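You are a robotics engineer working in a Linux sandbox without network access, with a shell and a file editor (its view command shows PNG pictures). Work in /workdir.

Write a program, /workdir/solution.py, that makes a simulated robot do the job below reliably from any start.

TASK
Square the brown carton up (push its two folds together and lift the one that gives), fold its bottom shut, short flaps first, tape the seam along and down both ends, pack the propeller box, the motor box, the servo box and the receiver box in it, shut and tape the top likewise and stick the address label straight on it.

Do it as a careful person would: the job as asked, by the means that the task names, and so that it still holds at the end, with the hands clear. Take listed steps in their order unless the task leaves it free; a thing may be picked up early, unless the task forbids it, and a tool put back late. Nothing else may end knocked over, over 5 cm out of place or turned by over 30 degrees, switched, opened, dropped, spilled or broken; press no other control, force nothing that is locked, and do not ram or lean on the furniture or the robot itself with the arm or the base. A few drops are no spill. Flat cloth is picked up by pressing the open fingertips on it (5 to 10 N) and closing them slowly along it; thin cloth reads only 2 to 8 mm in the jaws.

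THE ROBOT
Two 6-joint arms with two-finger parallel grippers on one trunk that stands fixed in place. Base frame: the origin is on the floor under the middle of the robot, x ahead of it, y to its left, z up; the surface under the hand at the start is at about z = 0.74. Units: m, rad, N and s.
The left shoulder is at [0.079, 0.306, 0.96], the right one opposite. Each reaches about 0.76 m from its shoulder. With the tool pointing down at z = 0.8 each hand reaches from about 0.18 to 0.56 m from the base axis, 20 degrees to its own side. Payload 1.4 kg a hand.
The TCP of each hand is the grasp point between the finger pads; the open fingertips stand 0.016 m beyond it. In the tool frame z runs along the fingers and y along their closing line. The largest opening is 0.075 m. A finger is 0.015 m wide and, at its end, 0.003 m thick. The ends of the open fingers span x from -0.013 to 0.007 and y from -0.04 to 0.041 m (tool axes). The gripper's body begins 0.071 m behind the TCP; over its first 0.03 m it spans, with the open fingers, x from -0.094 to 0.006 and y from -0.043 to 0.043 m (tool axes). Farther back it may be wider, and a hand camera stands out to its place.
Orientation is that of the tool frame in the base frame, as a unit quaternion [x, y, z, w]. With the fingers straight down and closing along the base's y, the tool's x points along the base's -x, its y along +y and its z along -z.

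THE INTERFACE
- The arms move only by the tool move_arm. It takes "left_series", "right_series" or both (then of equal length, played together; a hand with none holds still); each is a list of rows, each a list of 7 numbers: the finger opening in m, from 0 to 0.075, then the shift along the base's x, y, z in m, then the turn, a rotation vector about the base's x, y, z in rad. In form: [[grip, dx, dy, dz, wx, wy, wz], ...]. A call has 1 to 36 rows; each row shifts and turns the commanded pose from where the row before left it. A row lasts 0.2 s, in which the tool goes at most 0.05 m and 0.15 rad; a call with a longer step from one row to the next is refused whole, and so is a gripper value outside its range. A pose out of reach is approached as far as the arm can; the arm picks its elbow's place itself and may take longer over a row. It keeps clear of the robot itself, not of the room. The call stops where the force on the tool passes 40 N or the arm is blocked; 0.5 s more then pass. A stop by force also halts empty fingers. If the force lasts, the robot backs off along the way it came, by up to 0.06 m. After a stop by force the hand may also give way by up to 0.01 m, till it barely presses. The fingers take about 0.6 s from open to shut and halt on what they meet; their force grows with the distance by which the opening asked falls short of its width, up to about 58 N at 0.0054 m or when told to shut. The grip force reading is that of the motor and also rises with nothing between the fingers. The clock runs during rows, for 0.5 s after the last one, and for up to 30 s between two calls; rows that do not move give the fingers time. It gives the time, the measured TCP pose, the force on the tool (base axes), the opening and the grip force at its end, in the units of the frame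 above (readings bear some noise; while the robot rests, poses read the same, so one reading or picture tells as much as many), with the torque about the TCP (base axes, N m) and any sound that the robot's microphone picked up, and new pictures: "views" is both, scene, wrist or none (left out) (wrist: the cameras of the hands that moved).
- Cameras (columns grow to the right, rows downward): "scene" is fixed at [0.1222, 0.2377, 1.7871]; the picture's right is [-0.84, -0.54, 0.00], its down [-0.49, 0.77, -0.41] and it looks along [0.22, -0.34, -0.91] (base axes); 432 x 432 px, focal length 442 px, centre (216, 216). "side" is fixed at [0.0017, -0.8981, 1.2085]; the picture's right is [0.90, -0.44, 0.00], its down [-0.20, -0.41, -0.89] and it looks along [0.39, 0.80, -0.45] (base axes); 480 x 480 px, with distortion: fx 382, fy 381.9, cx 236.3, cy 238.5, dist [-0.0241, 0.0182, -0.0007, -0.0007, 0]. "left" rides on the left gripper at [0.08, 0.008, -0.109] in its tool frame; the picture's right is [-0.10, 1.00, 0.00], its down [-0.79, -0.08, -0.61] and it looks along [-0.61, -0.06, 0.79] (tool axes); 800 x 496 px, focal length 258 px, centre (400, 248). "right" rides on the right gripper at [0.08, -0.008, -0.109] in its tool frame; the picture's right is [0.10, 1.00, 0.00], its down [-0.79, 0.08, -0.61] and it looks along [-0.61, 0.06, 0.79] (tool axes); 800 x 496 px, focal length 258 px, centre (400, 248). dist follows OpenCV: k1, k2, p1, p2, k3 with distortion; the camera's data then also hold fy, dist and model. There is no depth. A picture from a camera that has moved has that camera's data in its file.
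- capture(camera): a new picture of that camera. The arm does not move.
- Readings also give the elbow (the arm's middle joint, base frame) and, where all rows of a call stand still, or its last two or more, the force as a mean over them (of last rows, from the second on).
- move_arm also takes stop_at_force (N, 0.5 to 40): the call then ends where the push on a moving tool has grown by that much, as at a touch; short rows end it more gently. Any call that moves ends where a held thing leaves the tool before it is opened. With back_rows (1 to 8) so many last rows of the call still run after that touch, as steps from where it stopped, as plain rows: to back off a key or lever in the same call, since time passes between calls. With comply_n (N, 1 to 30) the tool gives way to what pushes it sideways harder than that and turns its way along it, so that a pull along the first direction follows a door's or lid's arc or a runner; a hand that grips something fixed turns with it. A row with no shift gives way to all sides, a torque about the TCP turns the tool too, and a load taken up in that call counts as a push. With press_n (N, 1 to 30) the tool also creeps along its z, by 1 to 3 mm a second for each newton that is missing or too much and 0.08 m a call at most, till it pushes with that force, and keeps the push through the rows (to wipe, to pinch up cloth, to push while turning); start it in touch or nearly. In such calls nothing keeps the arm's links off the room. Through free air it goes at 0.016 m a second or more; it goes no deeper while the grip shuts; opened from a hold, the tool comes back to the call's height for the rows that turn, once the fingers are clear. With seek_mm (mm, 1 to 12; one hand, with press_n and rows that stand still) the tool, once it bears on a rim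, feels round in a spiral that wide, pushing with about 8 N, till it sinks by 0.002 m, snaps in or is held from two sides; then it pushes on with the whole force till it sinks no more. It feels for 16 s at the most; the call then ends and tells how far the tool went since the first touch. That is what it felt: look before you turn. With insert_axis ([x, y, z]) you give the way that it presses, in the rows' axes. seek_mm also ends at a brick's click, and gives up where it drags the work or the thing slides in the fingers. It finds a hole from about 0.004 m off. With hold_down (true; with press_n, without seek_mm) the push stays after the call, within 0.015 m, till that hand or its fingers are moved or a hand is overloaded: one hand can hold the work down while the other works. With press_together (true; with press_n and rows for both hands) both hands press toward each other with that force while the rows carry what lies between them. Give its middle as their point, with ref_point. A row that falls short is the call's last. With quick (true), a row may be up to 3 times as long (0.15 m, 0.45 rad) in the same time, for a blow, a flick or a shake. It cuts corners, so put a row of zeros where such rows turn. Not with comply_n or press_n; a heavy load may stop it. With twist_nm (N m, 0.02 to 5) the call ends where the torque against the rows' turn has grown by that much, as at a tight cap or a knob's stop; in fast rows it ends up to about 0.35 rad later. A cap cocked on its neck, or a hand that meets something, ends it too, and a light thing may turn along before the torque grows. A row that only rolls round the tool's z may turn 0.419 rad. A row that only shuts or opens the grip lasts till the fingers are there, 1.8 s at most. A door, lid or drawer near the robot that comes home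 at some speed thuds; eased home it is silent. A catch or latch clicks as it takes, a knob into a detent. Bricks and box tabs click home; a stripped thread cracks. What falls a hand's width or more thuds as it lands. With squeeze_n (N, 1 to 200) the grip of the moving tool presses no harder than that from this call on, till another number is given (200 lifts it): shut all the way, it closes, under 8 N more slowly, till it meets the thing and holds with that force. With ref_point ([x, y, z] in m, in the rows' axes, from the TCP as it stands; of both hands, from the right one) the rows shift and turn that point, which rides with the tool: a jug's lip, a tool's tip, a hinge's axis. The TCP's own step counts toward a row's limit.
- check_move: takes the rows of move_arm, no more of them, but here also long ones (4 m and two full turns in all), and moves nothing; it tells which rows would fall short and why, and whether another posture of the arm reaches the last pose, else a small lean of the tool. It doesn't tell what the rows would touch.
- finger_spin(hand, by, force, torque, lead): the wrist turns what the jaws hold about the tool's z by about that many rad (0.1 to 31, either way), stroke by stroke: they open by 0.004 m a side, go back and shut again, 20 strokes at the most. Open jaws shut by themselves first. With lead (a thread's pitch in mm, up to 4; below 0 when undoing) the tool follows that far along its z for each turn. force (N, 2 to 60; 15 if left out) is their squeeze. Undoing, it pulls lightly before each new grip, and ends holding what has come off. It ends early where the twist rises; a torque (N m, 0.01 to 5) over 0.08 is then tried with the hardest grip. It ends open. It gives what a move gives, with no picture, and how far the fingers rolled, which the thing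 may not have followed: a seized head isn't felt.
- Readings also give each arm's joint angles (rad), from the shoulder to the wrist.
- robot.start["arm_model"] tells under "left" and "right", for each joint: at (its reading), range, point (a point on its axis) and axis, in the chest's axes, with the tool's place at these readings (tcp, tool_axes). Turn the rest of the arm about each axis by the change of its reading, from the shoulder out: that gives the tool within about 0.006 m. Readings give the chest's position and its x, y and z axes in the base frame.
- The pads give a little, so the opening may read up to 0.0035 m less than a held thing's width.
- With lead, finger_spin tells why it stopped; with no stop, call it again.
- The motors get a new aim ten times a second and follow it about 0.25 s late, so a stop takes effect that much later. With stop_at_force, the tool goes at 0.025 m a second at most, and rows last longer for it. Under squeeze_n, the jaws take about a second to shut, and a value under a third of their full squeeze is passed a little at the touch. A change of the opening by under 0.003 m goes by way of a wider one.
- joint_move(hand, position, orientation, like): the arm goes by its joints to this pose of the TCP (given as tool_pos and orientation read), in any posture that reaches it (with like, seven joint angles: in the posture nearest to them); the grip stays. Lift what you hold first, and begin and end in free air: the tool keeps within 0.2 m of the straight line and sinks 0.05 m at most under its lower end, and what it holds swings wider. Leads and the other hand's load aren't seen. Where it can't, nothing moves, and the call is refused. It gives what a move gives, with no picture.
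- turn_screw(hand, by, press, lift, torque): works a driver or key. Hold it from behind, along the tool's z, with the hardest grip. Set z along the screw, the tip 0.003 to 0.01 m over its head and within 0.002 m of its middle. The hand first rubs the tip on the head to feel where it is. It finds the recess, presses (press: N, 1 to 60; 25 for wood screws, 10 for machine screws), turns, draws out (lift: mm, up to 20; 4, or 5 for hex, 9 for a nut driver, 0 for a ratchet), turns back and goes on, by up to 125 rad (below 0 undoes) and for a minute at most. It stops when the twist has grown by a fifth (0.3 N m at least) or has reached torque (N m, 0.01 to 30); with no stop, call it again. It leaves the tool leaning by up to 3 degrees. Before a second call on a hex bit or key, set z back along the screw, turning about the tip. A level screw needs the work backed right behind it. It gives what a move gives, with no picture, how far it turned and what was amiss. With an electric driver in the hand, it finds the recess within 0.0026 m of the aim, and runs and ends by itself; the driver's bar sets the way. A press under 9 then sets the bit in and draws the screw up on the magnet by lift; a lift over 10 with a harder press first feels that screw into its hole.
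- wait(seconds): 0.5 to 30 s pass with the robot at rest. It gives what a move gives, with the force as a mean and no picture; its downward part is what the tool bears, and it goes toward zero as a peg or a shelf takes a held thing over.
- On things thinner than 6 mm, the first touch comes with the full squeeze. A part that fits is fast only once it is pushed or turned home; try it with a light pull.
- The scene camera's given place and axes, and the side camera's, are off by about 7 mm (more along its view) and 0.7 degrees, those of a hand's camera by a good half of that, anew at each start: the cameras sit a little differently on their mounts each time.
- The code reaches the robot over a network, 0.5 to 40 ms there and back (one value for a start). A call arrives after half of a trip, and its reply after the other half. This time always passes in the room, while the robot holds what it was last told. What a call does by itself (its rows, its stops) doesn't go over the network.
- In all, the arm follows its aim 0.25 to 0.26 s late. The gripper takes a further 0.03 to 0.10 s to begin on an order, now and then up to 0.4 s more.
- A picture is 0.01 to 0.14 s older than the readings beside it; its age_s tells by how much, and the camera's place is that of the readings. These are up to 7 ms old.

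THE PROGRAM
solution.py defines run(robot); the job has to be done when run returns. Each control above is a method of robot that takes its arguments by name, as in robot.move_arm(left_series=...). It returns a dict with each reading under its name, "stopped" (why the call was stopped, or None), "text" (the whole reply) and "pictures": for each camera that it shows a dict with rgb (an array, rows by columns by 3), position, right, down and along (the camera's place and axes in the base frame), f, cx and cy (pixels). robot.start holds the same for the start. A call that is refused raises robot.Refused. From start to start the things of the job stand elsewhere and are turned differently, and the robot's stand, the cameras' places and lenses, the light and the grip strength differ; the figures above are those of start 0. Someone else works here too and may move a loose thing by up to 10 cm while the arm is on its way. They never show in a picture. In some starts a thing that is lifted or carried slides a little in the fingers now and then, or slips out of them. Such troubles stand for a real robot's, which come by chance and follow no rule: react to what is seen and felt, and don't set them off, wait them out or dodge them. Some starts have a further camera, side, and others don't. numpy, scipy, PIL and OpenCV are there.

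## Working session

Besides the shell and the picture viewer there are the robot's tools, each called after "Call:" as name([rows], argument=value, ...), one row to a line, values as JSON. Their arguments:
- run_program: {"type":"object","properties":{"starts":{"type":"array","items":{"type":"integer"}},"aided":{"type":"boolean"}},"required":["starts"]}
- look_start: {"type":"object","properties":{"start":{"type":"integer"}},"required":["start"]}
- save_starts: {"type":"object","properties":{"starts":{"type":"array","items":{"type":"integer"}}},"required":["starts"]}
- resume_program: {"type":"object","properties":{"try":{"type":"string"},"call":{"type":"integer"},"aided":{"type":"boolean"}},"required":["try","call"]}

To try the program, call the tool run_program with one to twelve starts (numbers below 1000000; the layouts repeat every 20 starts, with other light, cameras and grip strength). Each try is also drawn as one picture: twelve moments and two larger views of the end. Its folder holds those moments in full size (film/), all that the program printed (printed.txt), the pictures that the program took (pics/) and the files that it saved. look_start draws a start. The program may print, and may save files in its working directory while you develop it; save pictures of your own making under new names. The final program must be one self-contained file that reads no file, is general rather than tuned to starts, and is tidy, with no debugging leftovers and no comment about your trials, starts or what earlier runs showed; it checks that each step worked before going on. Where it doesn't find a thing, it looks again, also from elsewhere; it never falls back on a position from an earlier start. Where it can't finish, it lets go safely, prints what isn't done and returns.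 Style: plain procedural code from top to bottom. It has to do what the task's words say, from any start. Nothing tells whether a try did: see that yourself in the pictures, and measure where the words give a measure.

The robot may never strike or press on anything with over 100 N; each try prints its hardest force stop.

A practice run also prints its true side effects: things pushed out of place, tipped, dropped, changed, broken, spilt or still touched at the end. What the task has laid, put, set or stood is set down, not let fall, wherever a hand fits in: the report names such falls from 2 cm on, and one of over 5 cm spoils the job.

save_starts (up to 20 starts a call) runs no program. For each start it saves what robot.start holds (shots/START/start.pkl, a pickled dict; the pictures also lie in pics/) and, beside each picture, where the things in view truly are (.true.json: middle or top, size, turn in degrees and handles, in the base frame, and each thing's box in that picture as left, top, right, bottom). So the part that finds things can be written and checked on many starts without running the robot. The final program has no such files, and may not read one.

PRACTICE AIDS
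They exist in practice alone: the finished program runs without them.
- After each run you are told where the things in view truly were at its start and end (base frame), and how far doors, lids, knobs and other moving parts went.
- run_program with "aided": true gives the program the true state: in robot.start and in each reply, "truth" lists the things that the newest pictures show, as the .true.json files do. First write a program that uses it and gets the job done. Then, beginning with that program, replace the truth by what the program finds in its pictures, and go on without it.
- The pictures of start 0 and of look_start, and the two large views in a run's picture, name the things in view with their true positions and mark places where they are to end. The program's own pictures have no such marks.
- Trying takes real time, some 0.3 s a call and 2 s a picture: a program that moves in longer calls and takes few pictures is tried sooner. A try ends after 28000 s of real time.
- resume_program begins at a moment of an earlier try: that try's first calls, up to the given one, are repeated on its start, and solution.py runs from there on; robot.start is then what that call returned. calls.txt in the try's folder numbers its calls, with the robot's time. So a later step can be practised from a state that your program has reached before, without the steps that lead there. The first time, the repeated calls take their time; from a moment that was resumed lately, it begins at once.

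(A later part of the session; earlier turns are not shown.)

```bash
cd /workdir/dev; cat handle.py flaps.py
```

```text
from carry import *

FINGERS = 0.045
OUTER, INNER = TIP - FINGERS / 2 * Y, TIP + FINGERS / 2 * Y
FOLD = LONG / 2 + 0.002


def bed():
    """The frame of the wall on which the lying carton rests."""
    return carton_frame()[0] @ pose(WIDE / 2 * np.sin(S["carton"][3]) * Y)


def expect_opened(B, angle):
    """Believe that the carton lies on the wall at B with its side walls raised to this angle."""
    expect(place_of(B @ pose(-WIDE / 2 * np.cos(angle * DEGREE) * Y)), 90 - angle)


def leaning(B, y, z, lean, part=TIP, pitch=0):
    """The tool's pose with this part at y and z over the bed, its fingers leaning to the left and pitched ahead."""
    R = rot(X, lean) @ rot(Y, -pitch) @ aim(-Z, -X)
    return B @ pose([0, y, z] - R @ part, R)


def at_folds(B, angle, off=0, heights=(0, 0)):
    """The left fingertips at the fold on the table and the right ones at the fold that gives, raised to this angle."""
    at = lambda *values: np.interp(angle, [35, 60, 80, 90], values)
    _, y, z = rot(X, -angle) @ ((at(0, 0.002, 0.007, 0.011) - WIDE) * Y) - (FOLD + off) * Y
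    return [leaning(B, FOLD + off, heights[0], at(-16, -24, -32, -32), TIP, S["pitch"][0]),
            leaning(B, y, z + heights[1], at(30, 26, 16, 12), OUTER, S["pitch"][1] * at(1, 0.5, 0, 0))]


def choose_pitches(places):
    """Pitch each hand as little as keeps it clear of things and in reach at these beds and angles."""
    def merit(k, pitch):
        S["pitch"] = pitch, pitch
        hand, poses = HANDS[k], [at_folds(B, angle, 0.012)[k] for B, angle in places]
        clear = min(gauge(hand, ("table", "carton", *HANDS))(*balls(hand, joints(hand, T)[0], k * FINGERS)).min() for T in poses)
        over_table = apply(poses[0], hand_body(hand, k * FINGERS))[:, 2].min() - TABLE
        DBG[0]("merit", k, pitch, clear, over_table)
        return min(clear, 0.015) + 3 * min(over_table, 0.008) + 0.1 * min(0.12, *[joints(hand, T)[1] for T in poses]) - 0.0001 * abs(pitch)

    S["pitch"] = [max(range(-24, 31, 6), key=lambda pitch: merit(k, pitch)) for k in (0, 1)]
    DBG[0]("pitch", S["pitch"])


def push_folds(steps, heights, lead, speed):
    """Push the folds together through these steps of bed, angle, force and the two hands' lifts."""
    poses = []
    for B, angle, push, lifts in steps:
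        left, right = (shifted(T, lead[h]) for h, T in zip(HANDS, at_folds(B, angle, 0, np.add(heights, lifts))))
        poses.append((bearing("left", left, -push * B[:3, 1] - 2 * Z * (not np.ravel(lifts)[0])), bearing("right", right, push * B[:3, 1] + Z * (angle > 5), OUTER)))
    go_both(*zip(*poses), speed=speed, spin=0.2)


def meet_folds(B, angle, height):
    """Feel for the table beside the folds and bring the fingertips to them. Gives the fingertips' heights and the hands' leads."""
    def lower(off, heights, speed):
        goals = dict(zip(HANDS, at_folds(B, angle, off, heights)))
        go_both(*[[shifted(goals[h], lead[h])] for h in HANDS], speed=speed)
        return goals

    lead = {h: hover(h, T, grip) for h, T, grip in zip(HANDS, at_folds(B, angle, 0.012, (0.05, 0.05)), (0, FINGERS))}
    check_unmoved()
    lead = settle(lower(0.012, (0.014, 0.014), 0.06))
    lower(0.012, (-0.007, 0 if angle else -0.007), 0.03)
    heights = np.array([fingertip(measured("left"))[2] - TABLE + 0.0035, 0 if angle else apply(measured("right"), OUTER)[2] - TABLE + height])
    DBG[0]("table", heights - (0.0035, height))
    lower(0.012, heights + 0.003, 0.04)
    lead = settle(lower(0.004, heights, 0.04), 0.0008)
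    return heights, {h: lead[h] + side * 0.002 * B[:3, 1] for h, side in zip(HANDS, (-1, 1))}


def drag(goal):
    """Slide the flat carton to this place."""
    start, end = bed(), frame(*goal) @ pose(WIDE / 2 * Y)
    choose_pitches([(start, 0), (end, 0)])
    heights, lead = meet_folds(start, 0, 0.003)
    push_folds([(start, 0, 4, 0), (start, 0, 10, 0)], heights, lead, 0.04)
    expect(goal)
    push_folds([(end, 0, 10, 0), (end, 0, 0, 0)], heights, lead, 0.04)
    go_both(*zip(at_folds(end, 0, 0.012, heights + 0.004), at_folds(end, 0, 0.012, (0.05, 0.05))), speed=0.06)
    see_carton()


def on_top(B, angle, height, push=0):
    """The right fingertip on the upper wall, near its right end."""
    _, y, z = rot(X, -angle) @ (-WIDE * Y) + [0, 0.04 - LONG / 2, 0.007 + height]
    return bearing("right", leaning(B, y, z, 4, INNER), -push * Z, INNER)


def bend_over(B, angle):
    """Press on the upper wall, take it along far past square and hold it there, so that the creases come to rest square."""
    go("right", on_top(B, angle, 0, 12), speed=0.04)
    height = (apply(measured("right"), INNER) - apply(on_top(B, angle, 0), INNER))[2]
    DBG[0]("height", height)
    expect_opened(B, 90)
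    if max(apart(aimed("left"), parking("left"))) > 0.03:
        go("left", *[leaning(B, FOLD + y, z, -32, TIP, S["pitch"][0]) for y, z in ((0.02, 0.02), (0.035, 0.1))], speed=0.1)
        park("left")
    for angles, seconds in ((np.linspace(angle, 135, 8), 10), (np.linspace(135, 91, 7), 2)):
        go("right", *[on_top(B, a, height, np.interp(a, [105, 130], [11, 5])) for a in angles], speed=0.08)
        DBG[0]("show", "bent")
        pause(seconds)
    go("right", on_top(B, 91, height), on_top(B, 91, 0.05), speed=0.05)
    see_carton()


def bend_again():
    """Set the creases of a carton that stands open but not square."""
    B, angle = bed(), 90 - shear()
    hover("right", on_top(B, angle, 0.03), FINGERS)
    check_unmoved()
    bend_over(B, angle)


def open_up(shift, height):
    """Push the folds together and lift the one that gives, shift the carton to the right as it stands open, and set its creases."""
    B, angle = bed(), 0 if shear() > 80 else 90 - shear()
    moved, reached = lambda part: B @ pose(-part * shift * Y), max(30, angle + 5)
    choose_pitches([(B, angle), (B, 60), (moved(1), 90)])
    heights, lead = meet_folds(B, angle, height)
    push_folds([(B, angle, 4, 0)], heights, lead, 0.05)
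    if angle < 20:
        push_folds([(B, angle, 24, 0)], heights, lead, 0.05)
        push_folds([(B, angle, 24, (0, 0.012))], heights, lead, 0.03)
    heights[1], lead = 0.003, {h: np.zeros(3) for h in HANDS}
    push_folds([(B, a, push, 0) for a, push in ((8, 20), (12, 16), (20, 12)) if a > angle] + [(B, reached, 11 - reached / 15, 0)], heights, lead, 0.06)
    sunk = (apply(measured("right"), OUTER) - apply(at_folds(B, reached)[1], OUTER)) @ B[:3, 1]
    DBG[0]("sunk", sunk)
    if not -0.003 < sunk < 0.012:
        push_folds([(B, max(a, angle), push, 0) for a, push in ((20, 6), (8, 8), (0, 0))], heights, lead, 0.06)
        raise Trouble("the fold does not give")
    expect_opened(B, 30)
    push_folds([(B, max(a, reached), push, 0) for a, push in ((45, 6), (60, 4))], heights, lead, 0.06)
    push_folds([(moved(part), max(a, reached), push, 0.012) for part, a, push in ((0, 62, 4), (0.5, 70, 3), (1, 80, 2))], heights, lead, 0.06)
    expect_opened(moved(1), 55)
    push_folds([(moved(1), 90, 2, 0.004)], heights, lead, 0.06)
    bend_over(moved(1), 90)


def clamp_axes(lean, pitch):
    n = rot(Y, pitch) @ Z
    b = np.radians(lean)
    return aim(n * np.sin(b) - Y * np.cos(b), n * np.cos(b) + Y * np.sin(b))


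def clamp_and_carry(goal, tumble):
    """Take the carton by its ends and set it down at goal; with tumble, a quarter turn over, away from the robot."""
    start, before, shut = S["carton"][:3], 90 * lying(), flaps()[0] > 80
    corners = cuboid((-0.0885, -END, -0.0545 if S["carton"][8] > 0.8 else -0.136), (0.0885, END, 0.0545 if shut else 0.136))
    grasp, push = (-0.022 * Z, 14) if shut else (0 * Z, 12)
    lead, twist = np.zeros((2, 3)), np.zeros(3)

    def hands(t, lift, off=0):
        """From t = -1 to 0 the carton swings toward its new yaw, from 0 to 1 it goes to the goal."""
        F = frame(*(start + max(t, 0) * (goal - start))[:2], np.interp(t, [-1, 0, 1], [start[2], min(start[2], goal[2]), goal[2]]))
        yaw, tipped = np.degrees(place_of(F)[2]), 90 * max(t, 0) * tumble
        turned = rot(Y, before + tipped)
        middle = (lift - (corners @ turned[2]).min()) * Z + turned @ grasp
        return (F @ tip(middle + (END + 0.0045 + off) * Y, clamp_axes(33, pitch + tipped)),
                tip(apply(F, middle - (END + 0.003 + off) * Y), axes(max(76, yaw + 55 - skew), min(58, 66 - yaw / 2), 80)), F[:3, 1])

    def carry(steps, force, speed):
        poses = [(bearing("left", pose(L[:3, 3] + lead[0], turn(twist) @ L[:3, :3]), -force * a), bearing("right", shifted(R, lead[1]), force * a))
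                 for L, R, a in (hands(*step) for step in steps)]
        go_both(*zip(*poses), speed=speed, spin=5 * speed)
        L, R, a = hands(*steps[-1])
        miss = np.array([fingertip(T) - fingertip(measured(h)) for h, T in zip(HANDS, (L, R))])
        lead[:] += 0.6 * (miss - np.outer(miss @ a, a))
        twist[:] += 0.6 * rotvec(L[:3, :3] @ measured("left")[:3, :3].T)
        DBG[0]("carry", steps[-1], miss, (miss[0] - miss[1]) @ a)

    skew = 0
    for pitch in range(122, 155, 4) if tumble else (180,):
        if min(joints("left", hands(t, 0, off)[0])[1] for t, off in ((-1, 0.025), (0, 0))) > 0.1:
            break
    while skew < 20 and min(joints("right", bearing("right", R, push * a))[1] for _, R, a in (hands(t, 0.02) for t in (-1, 1))) < 0.06:
        skew += 4
    ahead = {h: hover(h, T, OPEN * (h == "left")) for h, T in zip(HANDS, hands(-1, 0, 0.025))}
    check_unmoved()
    go_both(*[[shifted(T, ahead[h])] for h, T in zip(HANDS, hands(-1, 0, -0.003))], speed=0.04)
    carry([(-1, 0)], push, 0.04)
    if tumble and lying():
        expect(goal, -shear(), *np.degrees(S["carton"][[[9, 8, 10, 11], [5, 4, 6, 7]]]), False)
    else:
        expect(goal, lying=tumble or lying())
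    carry([(-1, 0.02), (-0.5, 0.02), (0, 0.02)], push, 0.06)
    for part in np.linspace(0, 1, 10)[1:].reshape(3, 3):
        carry([(t, 0.025) for t in part], push, 0.08)
    carry([(1, 0.016)], push, 0.04)
    carry([(1, 0.007)], push, 0.04)
    carry([(1, 0.005)], 0, 0.04)
    go_both(*zip(hands(1, 0.005, 0.03)[:2]), speed=0.06)
    see_carton()


def pinch_pose(hand, F, top, off=0, bent=1):
    """The jaws round the upright short flap on this hand's side."""
    side, lean, slant = (1, 22, 18) if hand == "left" else (-1, 0, 38)
    return F @ pose([0, side * (LONG + BOARD) / 2, top + off] + rot(X, -lean * bent) @ (0.066 * Z), rot(X, -lean) @ axes(0, slant))


def set_square(goal):
    """Take the standing carton by its short flaps and set it down square at goal."""
    start, (F, top) = S["carton"][:3], carton_frame()
    lead = {h: hover(h, pinch_pose(h, F, top, 0.06, 0.3), OPEN) for h in HANDS}
    check_unmoved()

    def hands(*steps, **options):
        go_both(*[[shifted(pinch_pose(h, frame(*(start + t * (goal - start))), top, off, bent), lead[h]) for t, off, bent in steps] for h in HANDS], **options)

    hands((0, 0, 0.3), speed=0.1)
    go("right", aimed("right"), grip=0, squeeze_n=200)
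    hands((0, 0, 1), grips={"left": 0.02}, speed=0.04)
    go("left", aimed("left"), grip=0, squeeze_n=200)
    DBG[0]("pinched", np.array([gap(h) for h in HANDS]))
    require(min(gap(h) for h in HANDS) > 0.0008, "the jaws have missed a short flap")
    expect(goal, 0)
    hands(*[(t, 0.012, 1) for t in np.linspace(0, 1, 5)], speed=0.06, spin=0.3)
    lead = settle({h: pinch_pose(h, frame(*goal), top, 0.012) for h in HANDS})
    hands((1, -0.001, 1), speed=0.04)
    go("left", aimed("left"), grip=0.02)
    hands((1, -0.001, 0), speed=0.04)
    hands((1, -0.001, 0), grips={h: 0.06 for h in HANDS})
    hands((1, 0.06, 0), speed=0.1)
    see_carton()
from handle import *


def on_flap(top, n, angle, out, along, off=0):
    """The point over the flap of the wall that faces n, that far out from its hinge, and the flap's outer normal."""
    up, normal = (rot(np.cross(n, Z), angle) @ v for v in (Z, n))
    hinge = n * (WIDE / 2, LONG / 2, 0) + (top - BOARD * abs(n[1])) * Z
    return hinge + out * up + along * np.abs(np.cross(n, Z)) + (BOARD + 0.004 + off) * normal, normal


def short_pose(hand, F, top, angle, off=0, push=0):
    at = lambda *values: np.interp(angle, [0, 45, 90, 150], values)
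    if hand == "left":
        n, along, R = Y, 0, axes(at(-105, -95, -90, -90), at(55, 45, 35, 22), at(40, 20, 0, 0))
    else:
        n, along, R = -Y, -0.01, axes(at(34, 39, 44, 50), at(55, 35, 22, 5), at(80, 50, 20, 0))
    p, normal = on_flap(top, n, angle, at(0.062, 0.062, 0.06, 0.052), along, off)
    return bearing(hand, F @ tip(p, R), -push * F[:3, :3] @ normal)


def long_pose(hand, F, top, angle, off=0, push=0):
    at = lambda *values: np.interp(angle, [0, 45, 90], values)
    if hand == "left":
        n, along, R = X, 0.07, axes(at(-114, -112, -110), at(68, 60, 52), at(-80, -45, -10))
    else:
        n, along, R = -X, 0.06, axes(at(15, 35, 32), at(36, 32, 32), at(92, 100, 95))
    p, normal = on_flap(top, n, angle, at(0.068, 0.064, 0.06), along, off)
    return bearing(hand, F @ tip(p, R), -push * F[:3, :3] @ normal)


def lying_pose(F, top, height):
    """The right hand lies across both short flaps: its fingertips on the left one, its heel on the right one."""
    at = lambda *values: np.interp(height, [0, 0.035], values)
    return F @ tip([at(-0.023, -0.006), 0.062, top - 0.002 + height], axes(at(79, 84), 42 - 120 * height, 180))


def hinge_pose(F, top, angle, off=0):
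    """The left hand's jaws round the left edge of the far long flap, which stands at this angle."""
    return F @ pose([(WIDE + BOARD) / 2, 0, top], rot(Y, -angle)) @ pose([0, 0.103 + off, 0.06 + off / 3], axes(-90, 62))


def over_pose(hand, F, top, angle, off=0, push=0):
    """The right hand reaches over the near long flap and bears down on the far one."""
    return bearing(hand, F @ tip(on_flap(top, X, angle, 0.055, -0.06, off)[0], axes(60, 20)), -push * Z)


def to_flap(hand, place, F, top, angle=0):
    hover(hand, place(hand, F, top, angle, 0.02), 0)


def bend(place, F, top, push, speed=0.06, **angles):
    """Take each hand named through its flap's angles."""
    play({h: route(h, [place(h, F, top, a, 0, push * min(1, a / 30)) for a in angles[h]], speed) for h in angles})


def fold_short(most, rest):
    """Bend the short flaps in, beyond flat as far as there is room, so that their creases set."""
    F, top = carton_frame()
    for hand in HANDS[::-1]:
        to_flap(hand, short_pose, F, top)
    check_unmoved()
    expect(upper=(0, 0, *rest))
    bend(short_pose, F, top, 3, **{h: np.linspace(0, a, 10) for h, a in zip(HANDS, most)})
    pause(10)
    bend(short_pose, F, top, 0, 0.09, **{h: np.linspace(a, 45, 5)[1:] for h, a in zip(HANDS, most)})
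    see_carton()


def start_long(F, top):
    """Get the long flaps over short flaps that spring up: the right hand keeps these down till a long flap does."""
    far = flaps()[1]
    lead = hover("left", hinge_pose(F, top, far, 0.05), 0.04)
    check_unmoved()
    go("left", shifted(hinge_pose(F, top, far), lead), speed=0.06)
    lead = settle({"left": hinge_pose(F, top, far)})["left"]
    go("left", aimed("left"), grip=0, squeeze_n=200)
    DBG[0]("pinched", gap("left"))
    require(gap("left") > 0.0008, "the jaws have missed the far flap")
    go("left", shifted(hinge_pose(F, top, 0), lead), speed=0.05, spin=0.3)
    ahead = hover("right", lying_pose(F, top, 0.1), 0)
    go("right", *[shifted(lying_pose(F, top, height), ahead) for height in (0.035, 0)], speed=0.06)
    settle({"right": lying_pose(F, top, 0)})
    DBG[0]("show", "lying")
    go("left", *[shifted(hinge_pose(F, top, a), lead) for a in (12, 24, 35)], speed=0.05, spin=0.3)
    go("right", shifted(lying_pose(F, top, 0), 0.1 * Z), speed=0.08)
    go("left", *[shifted(hinge_pose(F, top, a), lead) for a in (50, 65)], speed=0.05, spin=0.3)
    expect(upper=(0, 65, 88, 88))
    to_flap("right", over_pose, F, top, 62)
    bend(over_pose, F, top, 1, right=(64,))
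    DBG[0]("show", "far")
    go("left", aimed("left"), aimed("left"), grip=0.022)
    go("left", shifted(hinge_pose(F, top, 65, 0.05), lead), speed=0.08)
    bend(over_pose, F, top, 8, right=(75, 90))
    expect(upper=(0, 88, 88, 88))
    to_flap("left", long_pose, F, top, 90)
    go("left", bearing("left", long_pose("left", F, top, 90), -18 * Z - 3 * F[:3, 0]), speed=0.06)
    DBG[0]("show", "ready")
    go("right", over_pose("right", F, top, 90, 0.03), speed=0.08)
    to_flap("right", long_pose, F, top)
    bend(long_pose, F, top, 5, right=(0, 10, 20, 35))
    DBG[0]("show", "near")
    bend(long_pose, F, top, 5, right=(50, 70, 90))


def fold_long(springy):
    """Bend the long flaps down over the short ones and hold them there till their creases set."""
    F, top = carton_frame()
    if springy:
        start_long(F, top)
    else:
        for hand in HANDS[::-1]:
            to_flap(hand, long_pose, F, top)
        check_unmoved()
        bend(long_pose, F, top, 5, **{h: (0, 10, 20, 35, 50, 70, 90) for h in HANDS})
    DBG[0]("show", "both")
    expect(upper=(52, 52, 88, 88))
    pause(25)
    bend(long_pose, F, top, 0, 0.09, **{h: (75, 60, 45, 30) for h in HANDS})
    see_carton()
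```

```bash
cd /workdir/dev; cat tape.py pack.py label.py
```

```text
from flaps import *

TAIL = 0.052


def gun_grip():
    """The tool's pose relative to the middle of the gun that it holds."""
    return shifted(S["held"]["right"][2], -GUN_HEIGHT * Z)


def check_grip():
    """Look how the gun lies in the jaws, and allow for a small shift."""
    name, hold, grip = S["held"]["right"]
    hub = faces_of(name, None)[6:]
    shift, share, _ = fit_shape([look("right", False)], "red", lambda x: apply(measured("right") @ inv(grip), hub + x), np.zeros(3), [0.006] * 3)
    DBG[0]("grip", shift, share)
    require(share > 0.5 and np.linalg.norm(shift) < 0.012, "the gun has slid in the jaws")
    S["held"]["right"] = name, hold, shifted(grip, -shift)


def gun_at(F, y, z, angle):
    """The gun's pose with its roller here in the seam's plane and its handle raised by this angle from the way it goes."""
    R = rot(X, angle) @ np.column_stack([-Y, Z, -X])
    return F @ pose([0, y, z] - R @ ROLLER, R)


def flaps_held(F, top, height, push=0):
    return bearing("left", F @ tip([0, 0.075, top + BOARD + 0.004 + height], axes(-90, 42, 0)), -push * Z)


def carton_held(F, top, height, push=0):
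    return bearing("left", F @ tip([0.062, 0.065, top + BOARD + 0.004 + height], axes(-125, 51, -42)), push * (0.15 * F[:3, 1] - Z))


def press_down(place, F, top, opening, push):
    """Lower the left hand onto the carton's top till it bears on it with this force."""
    lead = hover("left", place(F, top, 0.06), opening)
    go("left", *[shifted(place(F, top, h, p), lead) for h, p in ((0.035, 0), (0.015, 4), (0, 5), (0, push))], speed=0.05)


def let_up(place, F, top):
    go("left", place(F, top, 0.01), place(F, top, 0.05), speed=0.1)
    park("left")


def roller_aim(F, y, z, facing, angle, push, off=0):
    """The aim that presses the roller on this point of the carton, whose normal is tilted to the left by facing."""
    roller, middle = apply(inv(gun_grip()), [ROLLER, ROLL])
    normal = rot(X, -facing) @ Z
    T = gun_at(F, *([y, z] + (0.012 + off) * normal[1:]), angle) @ gun_grip()
    T = bearing("right", shifted(T, F[:3, :3] @ S["lead"]), 4.5 * Z, middle)
    return bearing("right", T, -push * F[:3, :3] @ normal, roller)


def roll(F, *steps, speed=0.04):
    """Take the roller through these steps, keeping it over the seam. Gives its place on the carton."""
    go("right", *[roller_aim(F, *step) for step in steps], speed=speed, spin=0.4)
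    require(holding("right"), "the gun has slipped out")
    now = apply(inv(F) @ measured("right") @ inv(gun_grip()), ROLLER)
    S["lead"][0] -= 0.6 * now[0]
    DBG[0]("roll", steps[-1], now, S["lead"])
    return now


def tape_on(F, top):
    """Hold the flaps shut, start the tape on the right end and roll it up over the edge onto them."""
    up, start = top + BOARD, top + BOARD - TAIL
    lead = S["lead"] = np.zeros(3)
    travel("right", roller_aim(F, -END, start, -90, 120, 0, 0.032))
    check_unmoved()
    press_down(flaps_held, F, top, 0.06, 13)
    check_grip()
    lead[2] = start - roll(F, (-END, start, -90, 120, 0, 0.018))[2]
    roll(F, (-END, start, -90, 120, 0, 0.008))
    roll(F, (-END, start, -90, 120, 8))
    DBG[0]("show", "tape starts")
    wall = roll(F, (-END, up - 0.02, -90, 120, 8))[1]
    require(any(roll(F, (-END, up + rise, -90, 112, 6))[1] > wall + 0.012 for rise in (-0.006, 0, 0.006, 0.012, 0.018, 0.024)),
            "the roller does not climb onto the carton")
    lead[2] = 0
    roll(F, (-END + 0.02, up, 0, 100, 0, 0.004))
    roll(F, (-END + 0.02, up, 0, 95, 0, -0.003), (-END + 0.024, up, 0, 90, 9))
    roll(F, (-0.07, up, 0, 82, 9))
    require(roll(F, (-0.04, up, 0, 80, 9))[1] > -0.07, "the roller does not run along the seam")
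    expect(upper=90)
    let_up(flaps_held, F, top)


def tape_off(F, top):
    """Roll the tape on to the left end and down it, and cut it there."""
    up, low = top + BOARD, 36
    roll(F, (0.02, up, 0, 60, 9))
    S["lead"][1] = 0.08 - roll(F, (0.08, up, 0, low, 8))[1]
    press_down(carton_held, F, top, 0, 18)
    level = roll(F, (0.095, up, 0, low, 8))[2]
    require(any(roll(F, (END + beyond, up, 0, low, 7, -0.002))[2] < level - 0.008 for beyond in (-0.008, 0, 0.008, 0.016, 0.024)), "the roller does not leave the top")
    edge, S["lead"][1] = level - 0.012, 0
    S["lead"][2] = edge - 0.024 - roll(F, (END, edge - 0.024, 90, low, 0, 0.004))[2]
    roll(F, (END, edge - 0.024, 90, low, 0, -0.004), (END, edge - 0.028, 90, low, 8), speed=0.03)
    roll(F, (END, edge - 0.04, 90, low, 8), speed=0.03)
    roll(F, (END, edge - TAIL, 90, low, 8), speed=0.03)
    DBG[0]("show", "tape down")
    roll(F, (END, edge - TAIL, 90, low, 0, 0.004))
    let_up(carton_held, F, top)
    roll(F, (END, edge - TAIL, 90, 66, 1))
    roll(F, (END, up - 0.04, 90, 66, 0, 0.06), (END, up + 0.06, 90, 70, 0, 0.06), speed=0.1)


def tape_share(views, points, across, normal):
    """How much of this line, on a face with this normal, differs in colour from the card on both sides, or None if the views show too little."""
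    strips, votes = points + np.array([-0.058, 0, 0.058])[:, None, None] * across, np.zeros(len(points))
    for view in views:
        if unit(view["T"][:3, 3] - points.mean(0)) @ normal > 0.45:
            redness = table_map(view, "redness", strips)
            if redness[::2].any():
                votes += (redness[1] != 0) * np.where(np.abs(redness[1] - np.median(redness[::2][redness[::2] != 0])) > 0.022, 1, -0.45)
    return (votes[votes != 0] > 0).mean() if (votes != 0).mean() > 0.6 else None


def taped():
    """Look whether tape runs along the seam and down both ends."""
    views, (F, top) = see_carton(), carton_frame()
    stretches = [("right", np.linspace([0, -0.11, 0], [0, 0.11, 0], 24), Z)]
    stretches += [(hand, np.linspace([0, s * END, -0.012], [0, s * END, -0.03], 8), s * F[:3, 1]) for hand, s in zip(HANDS, (1, -1))]
    for hand, points, normal in stretches:
        points = apply(F, points + (top + BOARD) * Z)
        for k in range(4):
            share = tape_share(views, points, F[:3, 0], normal)
            DBG[0]("taped", normal, share)
            if (share or 0) > 0.7:
                break
            if k == 3 or (k and share is not None):
                return False
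            travel(hand, vantage(hand, points.mean(0), 0.24, k, normal))
            views.append(look(hand))
            park(hand)
    S["guesses"] = []
    expect(upper=90)
    return True


def tape_seam():
    fetch("gun")
    F, top = carton_frame()
    tape_on(F, top)
    tape_off(F, top)
    put_away("right")
    require(taped(), "the tape does not cover the seam and both ends")
from tape import *

LANES = {"propeller box": 0.036, "motor box": -0.024, "servo box": -0.024, "receiver box": 0.036}


def in_carton(name):
    """Look into the carton for this box."""
    F, top = carton_frame()
    travel("right", F @ pose([0, -0.008, 0.25], rot(Y, -12) @ aim(-Z, -Y)))
    for view in (look("right"), look("scene")):
        mouth = paint(view, [apply(F, cuboid((-WIDE / 2, -LONG / 2, top), (WIDE / 2, LONG / 2, top)))])
        far = np.linalg.norm(view["T"][:3, 3] - F[:3, 3])
        area = (tint(view, BOXES[name][0])[..., 1] > 0.5)[mouth > view["hidden"]].sum() * (far / view["f"]) ** 2
        DBG[0]("inside", name, area)
        if area > 0.0005:
            return True
    return False


def stow(name):
    """Put a box into the carton, on what is in its lane. The hand only just fits the carton's length."""
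    fetch(name)
    F, lane, size = carton_frame()[0], LANES[name], S["things"][name][1]
    floor = 2 * BOARD + sum(S["things"][other][1][2] for other in S["packed"] if LANES[other] == lane)
    depth = apply(inv(S["held"]["right"][2]), cuboid(*box_corners(size)))[:, 2].max()
    tilt = 0 if lane < 0 else 10 if floor < 0.02 else 5
    at = lambda y, z, tilt=tilt: F @ pose([lane, -y, z], rot(Y, -tilt) @ aim(-Z, -Y))
    above, entry, low = at(0.008, 0.25, 12), at(0.008, 0.125), at(-0.014, floor + depth + 0.0003 * tilt + 0.001)
    lead = hover("right", above)
    require(holding("right"), f"the {name} has slipped out")
    check_unmoved()
    go("right", shifted(at(0.008, 0.18), lead), shifted(entry, lead), speed=0.1)
    lead = settle({"right": entry})["right"]
    go("right", shifted(at(-0.014, 0.1), lead), speed=0.06)
    lead = release("right", low, lead)
    go("right", *[shifted(T, lead) for T in (at(-0.014, 0.1), entry, at(0.008, 0.18), above)], speed=0.1)


def pack(name):
    if name in S["world"] or not in_carton(name):
        stow(name)
        require(in_carton(name), f"the {name} is not in the carton")
    S["packed"].append(name)
    see_carton()
from pack import *

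PEEL = ((0.002, 0.012), (0.006, 0.025), (0.014, 0.045), (0.022, 0.065), (0.025, 0.085), (0, 0.11))


def tab_pose(L, R, x, z):
    """The left fingertips, with the axes R, on the tab of a label at L, or shifted by x and z from there."""
    return L @ tip([x - 0.042, 0, z], R)


def dab_pose(L, x, height, push=0):
    return bearing("right", L @ tip([x, 0, 0.003 + height], axes(150, 20)), -push * Z)


def dab(L, x):
    go("right", dab_pose(L, x, 0.015), dab_pose(L, x, 0, 2), *[dab_pose(L, x, 0, 12)] * 3, speed=0.06)


def label_place():
    """Where the label belongs: in the middle of the far top flap, along the seam."""
    F, top = carton_frame()
    return F @ pose([WIDE / 4 + 0.001, 0, top + BOARD], rot(Z, -90))


def tab_axes(L):
    """The left hand's axes, relative to the label at L, that suit both peeling it and laying it down."""
    def merit(skew, roll):
        poses = [joints("left", tab_pose(at, axes(skew, 65, roll), x, z)) for at in (L, label_place()) for x, z in ((-0.05, 0), (0, 0), *PEEL[-2:])]
        clear = min(gauge("left", ("label",))(*balls("left", q, 0.05)).min() for q, _ in poses[:4])
        return min(clear, 0.02) + 0.1 * min(0.15, *[room for _, room in poses]) - 0.0001 * abs(skew) + 0.00002 * roll

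    skew, roll = max(((skew, roll) for skew in range(-40, 41, 10) for roll in (90, -90)), key=lambda choice: merit(*choice))
    DBG[0]("pitch", (skew, roll))
    return axes(skew, 65, roll)


def peel():
    """Pinch the label's tab with the left hand and peel it off the feeder. Gives the hand's axes relative to it."""
    feeder = lambda: shifted(S["things"]["label"][0], (LABEL_HEIGHT - 0.003) * Z)
    find(["label"], S["things"]["label"][0][:2, 3])
    L = feeder()
    R = tab_axes(L)
    lead = hover("left", tab_pose(L, R, -0.045, 0), 0.05)
    DBG[0]("show", "at tab")
    require(spot("label", [look("scene"), look("left")], place_of(L), 0.04) and apart(L, feeder())[0] < 0.01, "the label has moved")
    go("left", shifted(tab_pose(L, R, -0.002, 0), lead), speed=0.05)
    lead = settle({"left": tab_pose(L, R, 0, 0)})["left"]
    go("left", aimed("left"), grip=0, squeeze_n=200)
    go("left", *[shifted(tab_pose(L, R, x, z), lead) for x, z in PEEL], speed=0.03)
    S["load"]["left"] = np.array([[0, 0, z, 0.04] for z in (0.04, 0.08)])
    DBG[0]("show", "peeled")
    return R


def lay_label(R):
    """Lower the label onto the carton, and press it down with the right hand while the left one lets go."""
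    L = label_place()
    lead = hover("left", tab_pose(L, R, 0.02, 0.075))
    check_unmoved()
    DBG[0]("show", "label above")
    for x, z in ((0.02, 0.055), (0.01, 0.04), (0.003, 0.022), (0, 0.01)):
        go("left", shifted(tab_pose(L, R, x, z), lead), speed=0.03)
        lead = settle({"left": tab_pose(L, R, x, z)})["left"]
    S["load"]["left"] = NO_LOAD
    travel("right", dab_pose(L, 0.043, 0.03), 0)
    dab(L, 0.043)
    go("right", dab_pose(L, 0.043, 0.015), speed=0.06)
    dab(L, 0.014)
    go("left", shifted(tab_pose(L, R, 0, 0.016), lead), aimed("left"), grip=0.014)
    go("left", shifted(tab_pose(L, R, -0.02, 0.018), lead), speed=0.03)
    go("left", shifted(tab_pose(L, R, -0.06, 0.04), lead), speed=0.05)
    park("left")
    for last, x in ((0.014, -0.014), (-0.014, -0.043)):
        go("right", dab_pose(L, last, 0.015), speed=0.06)
        dab(L, x)
    go("right", dab_pose(L, -0.043, 0.04), speed=0.06)


def label_on_carton():
    """How far the label is turned from straight on the carton's top, in degrees, or None if it is not there."""
    views, L = see_carton(), label_place()
    faces = label_faces() + (L[2, 3] - TABLE) * Z
    place = match(views, "white", faces, place_of(L), 0.08, place_of(L)[2] + np.radians(np.arange(-45, 46, 5)))[0]
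    place, share, _ = fit_shape(views, "white", lambda x: apply(frame(*x), faces), place, [0.02, 0.02, 0.3])
    DBG[0]("label", place - place_of(L), share)
    return np.degrees(place[2] - place_of(L)[2]) if share > 0.5 else None


def stick_label():
    lay_label(peel())
    turned = label_on_carton()
    require(turned is not None and abs(turned) < 10, "the label is not straight on the carton")
```

```bash
cd /workdir/dev; cat main.py; cat build.py; cat ed.py; cat t_st.py; cat data2.py; cat G; ls
```

```text
from label import *


def patch(place, half_x, half_y):
    return block(frame(*place), (-half_x, -half_y, 0), (half_x, half_y, 0.1))


def along(place, y):
    return place_of(frame(*place) @ pose(y * Y))


def plan_work():
    """Choose where the flat carton is opened, where it then lies, where it is stood up and where it is worked on."""
    (x, y, yaw), first = S["carton"][:3], S["first"]
    opened = np.array([x, y, yaw])
    if carton_faces(S["carton"])[..., 0].min() < 0.175:
        opened[[0, 2]] = max(x, 0.355), np.clip(yaw, -8 * DEGREE, 3 * DEGREE)
    work = np.array([np.interp(first[0], [0.31, 0.33, 0.44, 0.54], [0.373, 0.39, 0.39, 0.49]), np.clip(first[1], -0.155, -0.125), 32 * DEGREE])
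    S["places"] = dict(opened=opened, lying=along(opened, WIDE / 2 - np.clip(y + 0.22, 0.05, 0.17)), work=work,
                       stood=work + (0, 0, -29 * DEGREE), tipped=work + (0, -0.025, -24 * DEGREE))


def keep_free(opening):
    """Note the room that the carton and the hands need, with or without what opening it takes."""
    at = S["places"]
    S["zones"] = [patch(at["work"], 0.09, END + 0.01)]
    if not upright():
        S["zones"] += [patch(at["tipped"], 0.136, END), patch((at["tipped"] + at["work"]) / 2, 0.11, END), patch(along(at["tipped"], 0.15), 0.06, 0.03)]
    if opening:
        S["zones"] += [patch(place, 0.136, END) for place in (at["lying"], (at["lying"] + at["stood"]) / 2)] + [patch(at["stood"], 0.1, END)]
        S["zones"] += [patch(at["opened"], 0.136, 0.195)] * int(needs_drag())
        for flat in (frame(*S["carton"][:3]), frame(*at["opened"])):
            S["zones"] += [block(flat, (-0.02, 0.2, 0), (0.04, 0.24, 0.1)), block(flat, (-0.01, -0.265, 0), (0.09, -0.2, 0.1))]


def needs_drag():
    return shear() > 80 and carton_faces(S["carton"])[..., 0].min() < 0.175


def upright():
    return not lying() and S["carton"][8] > 0.8


def make_room(opening):
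    """Move the loose things out of the room kept for the carton, and from where the carton would shut the right hand out."""
    keep_free(opening)
    for name in ("gun", *BOXES):
        if name not in S["packed"]:
            T, size = where(name)
            clear = clearance(zones_for(name))(apply(T, footprint(name, size))).min()
            DBG[0]("room", name, clear)
            if clear < 0.006 or (opening and name in BOXES and T[1, 3] < -0.08 and not ready_holds(name, T, size, True)):
                move(name, False)


def look_round():
    place, views = survey()
    S["first"] = place
    K = frame(*place)
    S["carton"] = np.r_[place, 88 * DEGREE, np.zeros(8), 1]
    expect()
    for names, near in ((["gun"], (0.05, -0.32, 0)), (["propeller box"], (0.19, 0, 0)), (["motor box", "servo box", "receiver box", "label"], (0.02, 0.34, 0))):
        views += find(names, apply(K, near))
    del S["world"]["unseen"]
    S["edges"] = table_edges(views)
    plan_work()


def square_up():
    if shear() > 80:
        plan_work()
    if needs_drag():
        make_room(True)
        drag(S["places"]["opened"])
    if shear() > 30:
        make_room(True)
        S["tries"] += 1
        open_up(np.clip(-apply(inv(bed()), frame(*S["places"]["lying"])[:3, 3])[1], 0, 0.17), (0.007, 0.0085, 0.01)[S["tries"] % 3])
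    if 6 < shear() <= 30:
        bend_again()
    require(abs(shear()) < 9, "the carton does not stay square")


def off_spot():
    off = S["carton"][:3] - S["places"]["work"]
    return np.hypot(*off[:2]) > 0.035 or abs(off[2]) > 9 * DEGREE


def to_work_spot():
    """Bring the standing carton to where both hands get at it."""
    if off_spot():
        make_room(False)
        if np.abs(flaps()[2:]).max() < 25:
            set_square(S["places"]["work"])
        else:
            clamp_and_carry(S["places"]["work"], False)
        require(not off_spot(), "the carton is not where it is worked on")


def stand_up():
    if lying():
        clamp_and_carry(S["places"]["stood"], True)
    require(not lying(), "the carton does not stand")
    to_work_spot()


def short_flaps():
    if flaps()[2:].min() < 35:
        to_work_spot()
        fold_short(*(((100, 135), (60, 80)) if upright() else ((150, 150), (88, 88))))
    require(flaps()[2:].min() > 35, "a short flap still stands up")


def long_flaps():
    if flaps()[:2].min() < 35:
        to_work_spot()
        fold_long(upright())
    require(flaps()[:2].min() > 35 and flaps()[2:].min() > 60, "the long flaps do not lie over the short ones")


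def tape():
    side = "top" if upright() else "bottom"
    if flaps().min() < 85 or not taped():
        to_work_spot()
        make_room(False)
        tape_seam()
    S["taped"].append(side)


def turn_over():
    make_room(False)
    if not lying() and not upright():
        clamp_and_carry(S["places"]["tipped"], True)
    if lying():
        clamp_and_carry(S["places"]["work"] + (0.012, 0, 0), True)
    require(upright(), "the carton does not stand on its bottom")


def pack_boxes():
    for name in BOXES:
        if name not in S["packed"]:
            to_work_spot()
            keep_free(False)
            pack(name)


def withdraw(hand):
    """Let go of what is only pinched, and draw the hand back and up from whatever it touches."""
    T = measured(hand)
    go(hand, T, speed=0.08)
    if not holding(hand):
        go(hand, T, T, T, grip=min(OPEN, gap(hand) + 0.015))
    for away in (unit(1.5 * Z - T[:3, 2]), Z, unit(Z + X), X):
        if joints(hand, shifted(T, 0.06 * away))[1] > -0.02:
            go(hand, shifted(T, 0.06 * away), speed=0.06)
            break
    if np.any(np.greater(apart(as_read(hand), S["sent"][hand]), (0.012, 0.08))):
        S["sent"][hand] = as_read(hand)


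def rest(hand):
    """Park the hand and give it that pose outright, since a stop leaves its aim in doubt."""
    park(hand)
    T = to_read(hand, parking(hand))
    S["reading"] = S["robot"].joint_move(hand=hand, position=T[:3, 3].tolist(), orientation=Rotation.from_matrix(T[:3, :3]).as_quat().tolist(),
                                         like=list(S["reading"][hand + "_joint angles"]))
    S["sent"][hand] = T


def back_off():
    """Get both hands clear of whatever they touch."""
    for action in (withdraw, park, rest):
        for hand in HANDS:
            try:
                action(hand)
            except (Trouble, S["robot"].Refused) as trouble:
                print(f"While backing off: {trouble}")


def attempt(step, tries):
    """Try a step till it has worked, looking at the carton anew after each failure."""
    for k in range(tries):
        try:
            if k and "places" in S:
                see_carton()
                let_go()
            step()
            return True
        except (Trouble, S["robot"].Refused) as trouble:
            print(f"Trouble: {trouble}")
            DBG[0]("trouble")
            back_off()
    return False


def let_go():
    for hand in HANDS:
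        if holding(hand):
            put_away(hand)
    park(*HANDS)


STEPS = (("find the things", look_round, 3), ("square the carton up", square_up, 5), ("stand it up", stand_up, 3),
         ("fold the bottom's short flaps", short_flaps, 3), ("fold the bottom's long flaps", long_flaps, 3), ("tape the bottom", tape, 3),
         ("turn the carton over", turn_over, 3), ("pack the boxes", pack_boxes, 8), ("fold the top's short flaps", short_flaps, 3),
         ("fold the top's long flaps", long_flaps, 3), ("tape the top", tape, 3), ("stick the label on", stick_label, 3))


def run(robot):
    begin(robot)
    furnish()
    S.update(packed=[], taped=[], tries=0)
    for k, (_, step, tries) in enumerate(STEPS):
        if not attempt(step, tries):
            print("Not done:", ", ".join(what for what, _, _ in STEPS[k:]))
            break
    attempt(let_go, 2)
"""build.py [final | dev [RUN CALL [extra.py]]]: join the library into /workdir/solution.py."""
import sys,re
D='/workdir/dev/'
PARTS=[('core','Geometry and the arms'),('cam','Cameras'),('body',None),('motion','Moving'),('plan','Finding a free way'),('fit','Fitting outlines to pictures'),
       ('survey','Calibrating on the flat carton'),('see','Finding the things'),('carry','Picking up and putting down'),('handle','Opening and turning the carton'),
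       ('flaps','Folding the flaps'),('tape','Taping'),('pack','Packing'),('label','The label'),('main','The job')]
def joined(debug):
    out=''
    for name,title in PARTS:
        s=open(D+name+'.py').read()
        s=re.sub(r'^from (%s) import \*\n'%'|'.join(p[0] for p in PARTS),'',s,flags=re.M).strip('\n')
        if not debug: s=re.sub(r'^ *DBG.*\n?','',s+'\n',flags=re.M).rstrip('\n')
        out+=('\n\n\n' if out else '')+(f'# {title}\n\n' if title and out else '')+s
    return out+'\n'
if __name__=='__main__':
    if sys.argv[1]=='final': s=joined(False)
    else:
        s=joined(True)+'\n\n'+open(D+'wrap.py').read()
        if len(sys.argv)>2: s+=f'\nRESUME=({sys.argv[2]!r},{int(sys.argv[3])})\n' if sys.argv[2]!='-' else ''
        if len(sys.argv)>4: s+='\n'+open(sys.argv[4]).read()
    compile(s,'solution','exec'); open('/workdir/solution.py','w').write(s); print(len(s.splitlines()),'lines')
import re
def sub(f,a,b,n=1):
    s=open(f).read(); assert s.count(a)>=1,(f,a); open(f,'w').write(s.replace(a,b) if n==0 else s.replace(a,b,n))
def cut(f,name,new=''):
    s=open(f).read(); m=re.search(r'^def %s\(.*?(?=^\S|\Z)'%name,s,flags=re.M|re.S); new=new.strip('\n')+'\n\n\n' if new else ''
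    open(f,'w').write((s[:m.start()]+new+s[m.end():]).rstrip('\n')+'\n'); return m.group(0).rstrip('\n')+'\n\n\n'
from data import *
from main import *
np.set_printoptions(precision=3,suppress=True,linewidth=200)
def load(run,k0):
    d,L=loadlog(run)
    for k,n,kw,e,st in L:
        if 'left_tool_pos' in e: last=e
        if k==k0: break
    S.update(st); S['reading']=last; return L
"""Replay logged pictures as views, with the calibration that the run had at its end (or at that call)."""
from data import *
from survey import *
def replay(run,cams=None,lo=0,hi=10**9,final=False):
    d,L=loadlog(run); last=None
    for k,name,kw,e,st in L:
        if 'left_tool_pos' in e: last=e
        if not lo<=k<=hi: continue
        for c,p in e['pictures'].items():
            if cams and c not in cams: continue
            im=cv2.imread(f'{d}/p{k:03d}_{c}.png')
            if im is None: continue
            S.update(load={h:NO_LOAD for h in HANDS}); S.update(L[-1][4] if final else st); S['reading']=last
            v=seen(c,dict(p,rgb=im[...,::-1].copy())); v['k']=k; v['truth']={t['name']:t for t in e.get('truth',[])}
            yield v
def start_view(i,c='scene'):
    d,T=shot(i)
    class R: start=d
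    begin(R); v=seen(c,d['pictures'][c]); v['truth']=T; return v
def outline(v,faces,s=2,crop=None,col=(0,255,0),img=None):
    img=big(v,s) if img is None else img
    picks,p,n=rim_samples(v,v['T'],faces,v['hidden'],3)
    for q in p: cv2.circle(img,tuple((((q+0.5)*s-0.5)*16).astype(int)),10,col,-1,cv2.LINE_AA,4)
    if crop and len(p):
        lo=np.maximum((p.min(0)-crop)*s,0).astype(int); hi=((p.max(0)+crop)*s).astype(int); img=img[lo[1]:hi[1],lo[0]:hi[0]]
    return img
#!/bin/bash
# G RUN_startK [from [to]] : summary lines, or everything between two calls
f=$(ls -d /workdir/runs/*$1 | tail -1)/log.txt
if [ -z "$2" ]; then awk '/^#/{n=substr($1,2)} /^==|^  > |Trouble|STOP|!|backing/ && !/> (roll|carry|room|bare)/{print (substr($0,1,1)=="#"?"":n) $0}' $f | cut -c1-210
else awk -v a=$2 -v b=${3:-99999} '/^#/{n=substr($1,2)+0} n>=a&&n<=b' $f | grep -v " pic " | cut -c1-210; fi
D
G
L
V
__pycache__
body.py
build.py
cam.py
carry.py
clear.py
core.py
data.py
data2.py
devtools.py
dry.py
e.py
ed.py
fit.py
flaps.py
handle.py
label.py
main.py
mont.py
motion.py
off.py
old
pack.py
plan.py
rd.py
rect.py
see.py
survey.py
t_arms.py
t_box.py
t_cal.py
t_cal3.py
t_cal4.py
t_cal5.py
t_cal6.py
t_cfit.py
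t_cfit2.py
t_clamp.py
t_climb.py
t_col.py
t_col2.py
t_flap.py
t_flat.py
t_fold.py
t_fric.py
t_gun.py
t_gun2.py
t_gun3.py
t_gunfit.py
t_hold.py
t_hold2.py
t_hold3.py
t_lab.py
t_lay.py
t_leaf.py
t_leaf2.py
t_log.py
t_long.py
t_map.py
t_pack.py
t_piv.py
t_pose.py
t_pose2.py
t_pose3.py
t_pose4.py
t_prop.py
t_see.py
t_short.py
t_short2.py
t_st.py
t_tab.py
t_tape.py
t_tint.py
t_top.py
t_tum.py
t_tum2.py
t_vp.py
t_work.py
t_x.py
t_y.py
t_y2.py
t_z.py
tape.py
tt.py
wrap.py
```

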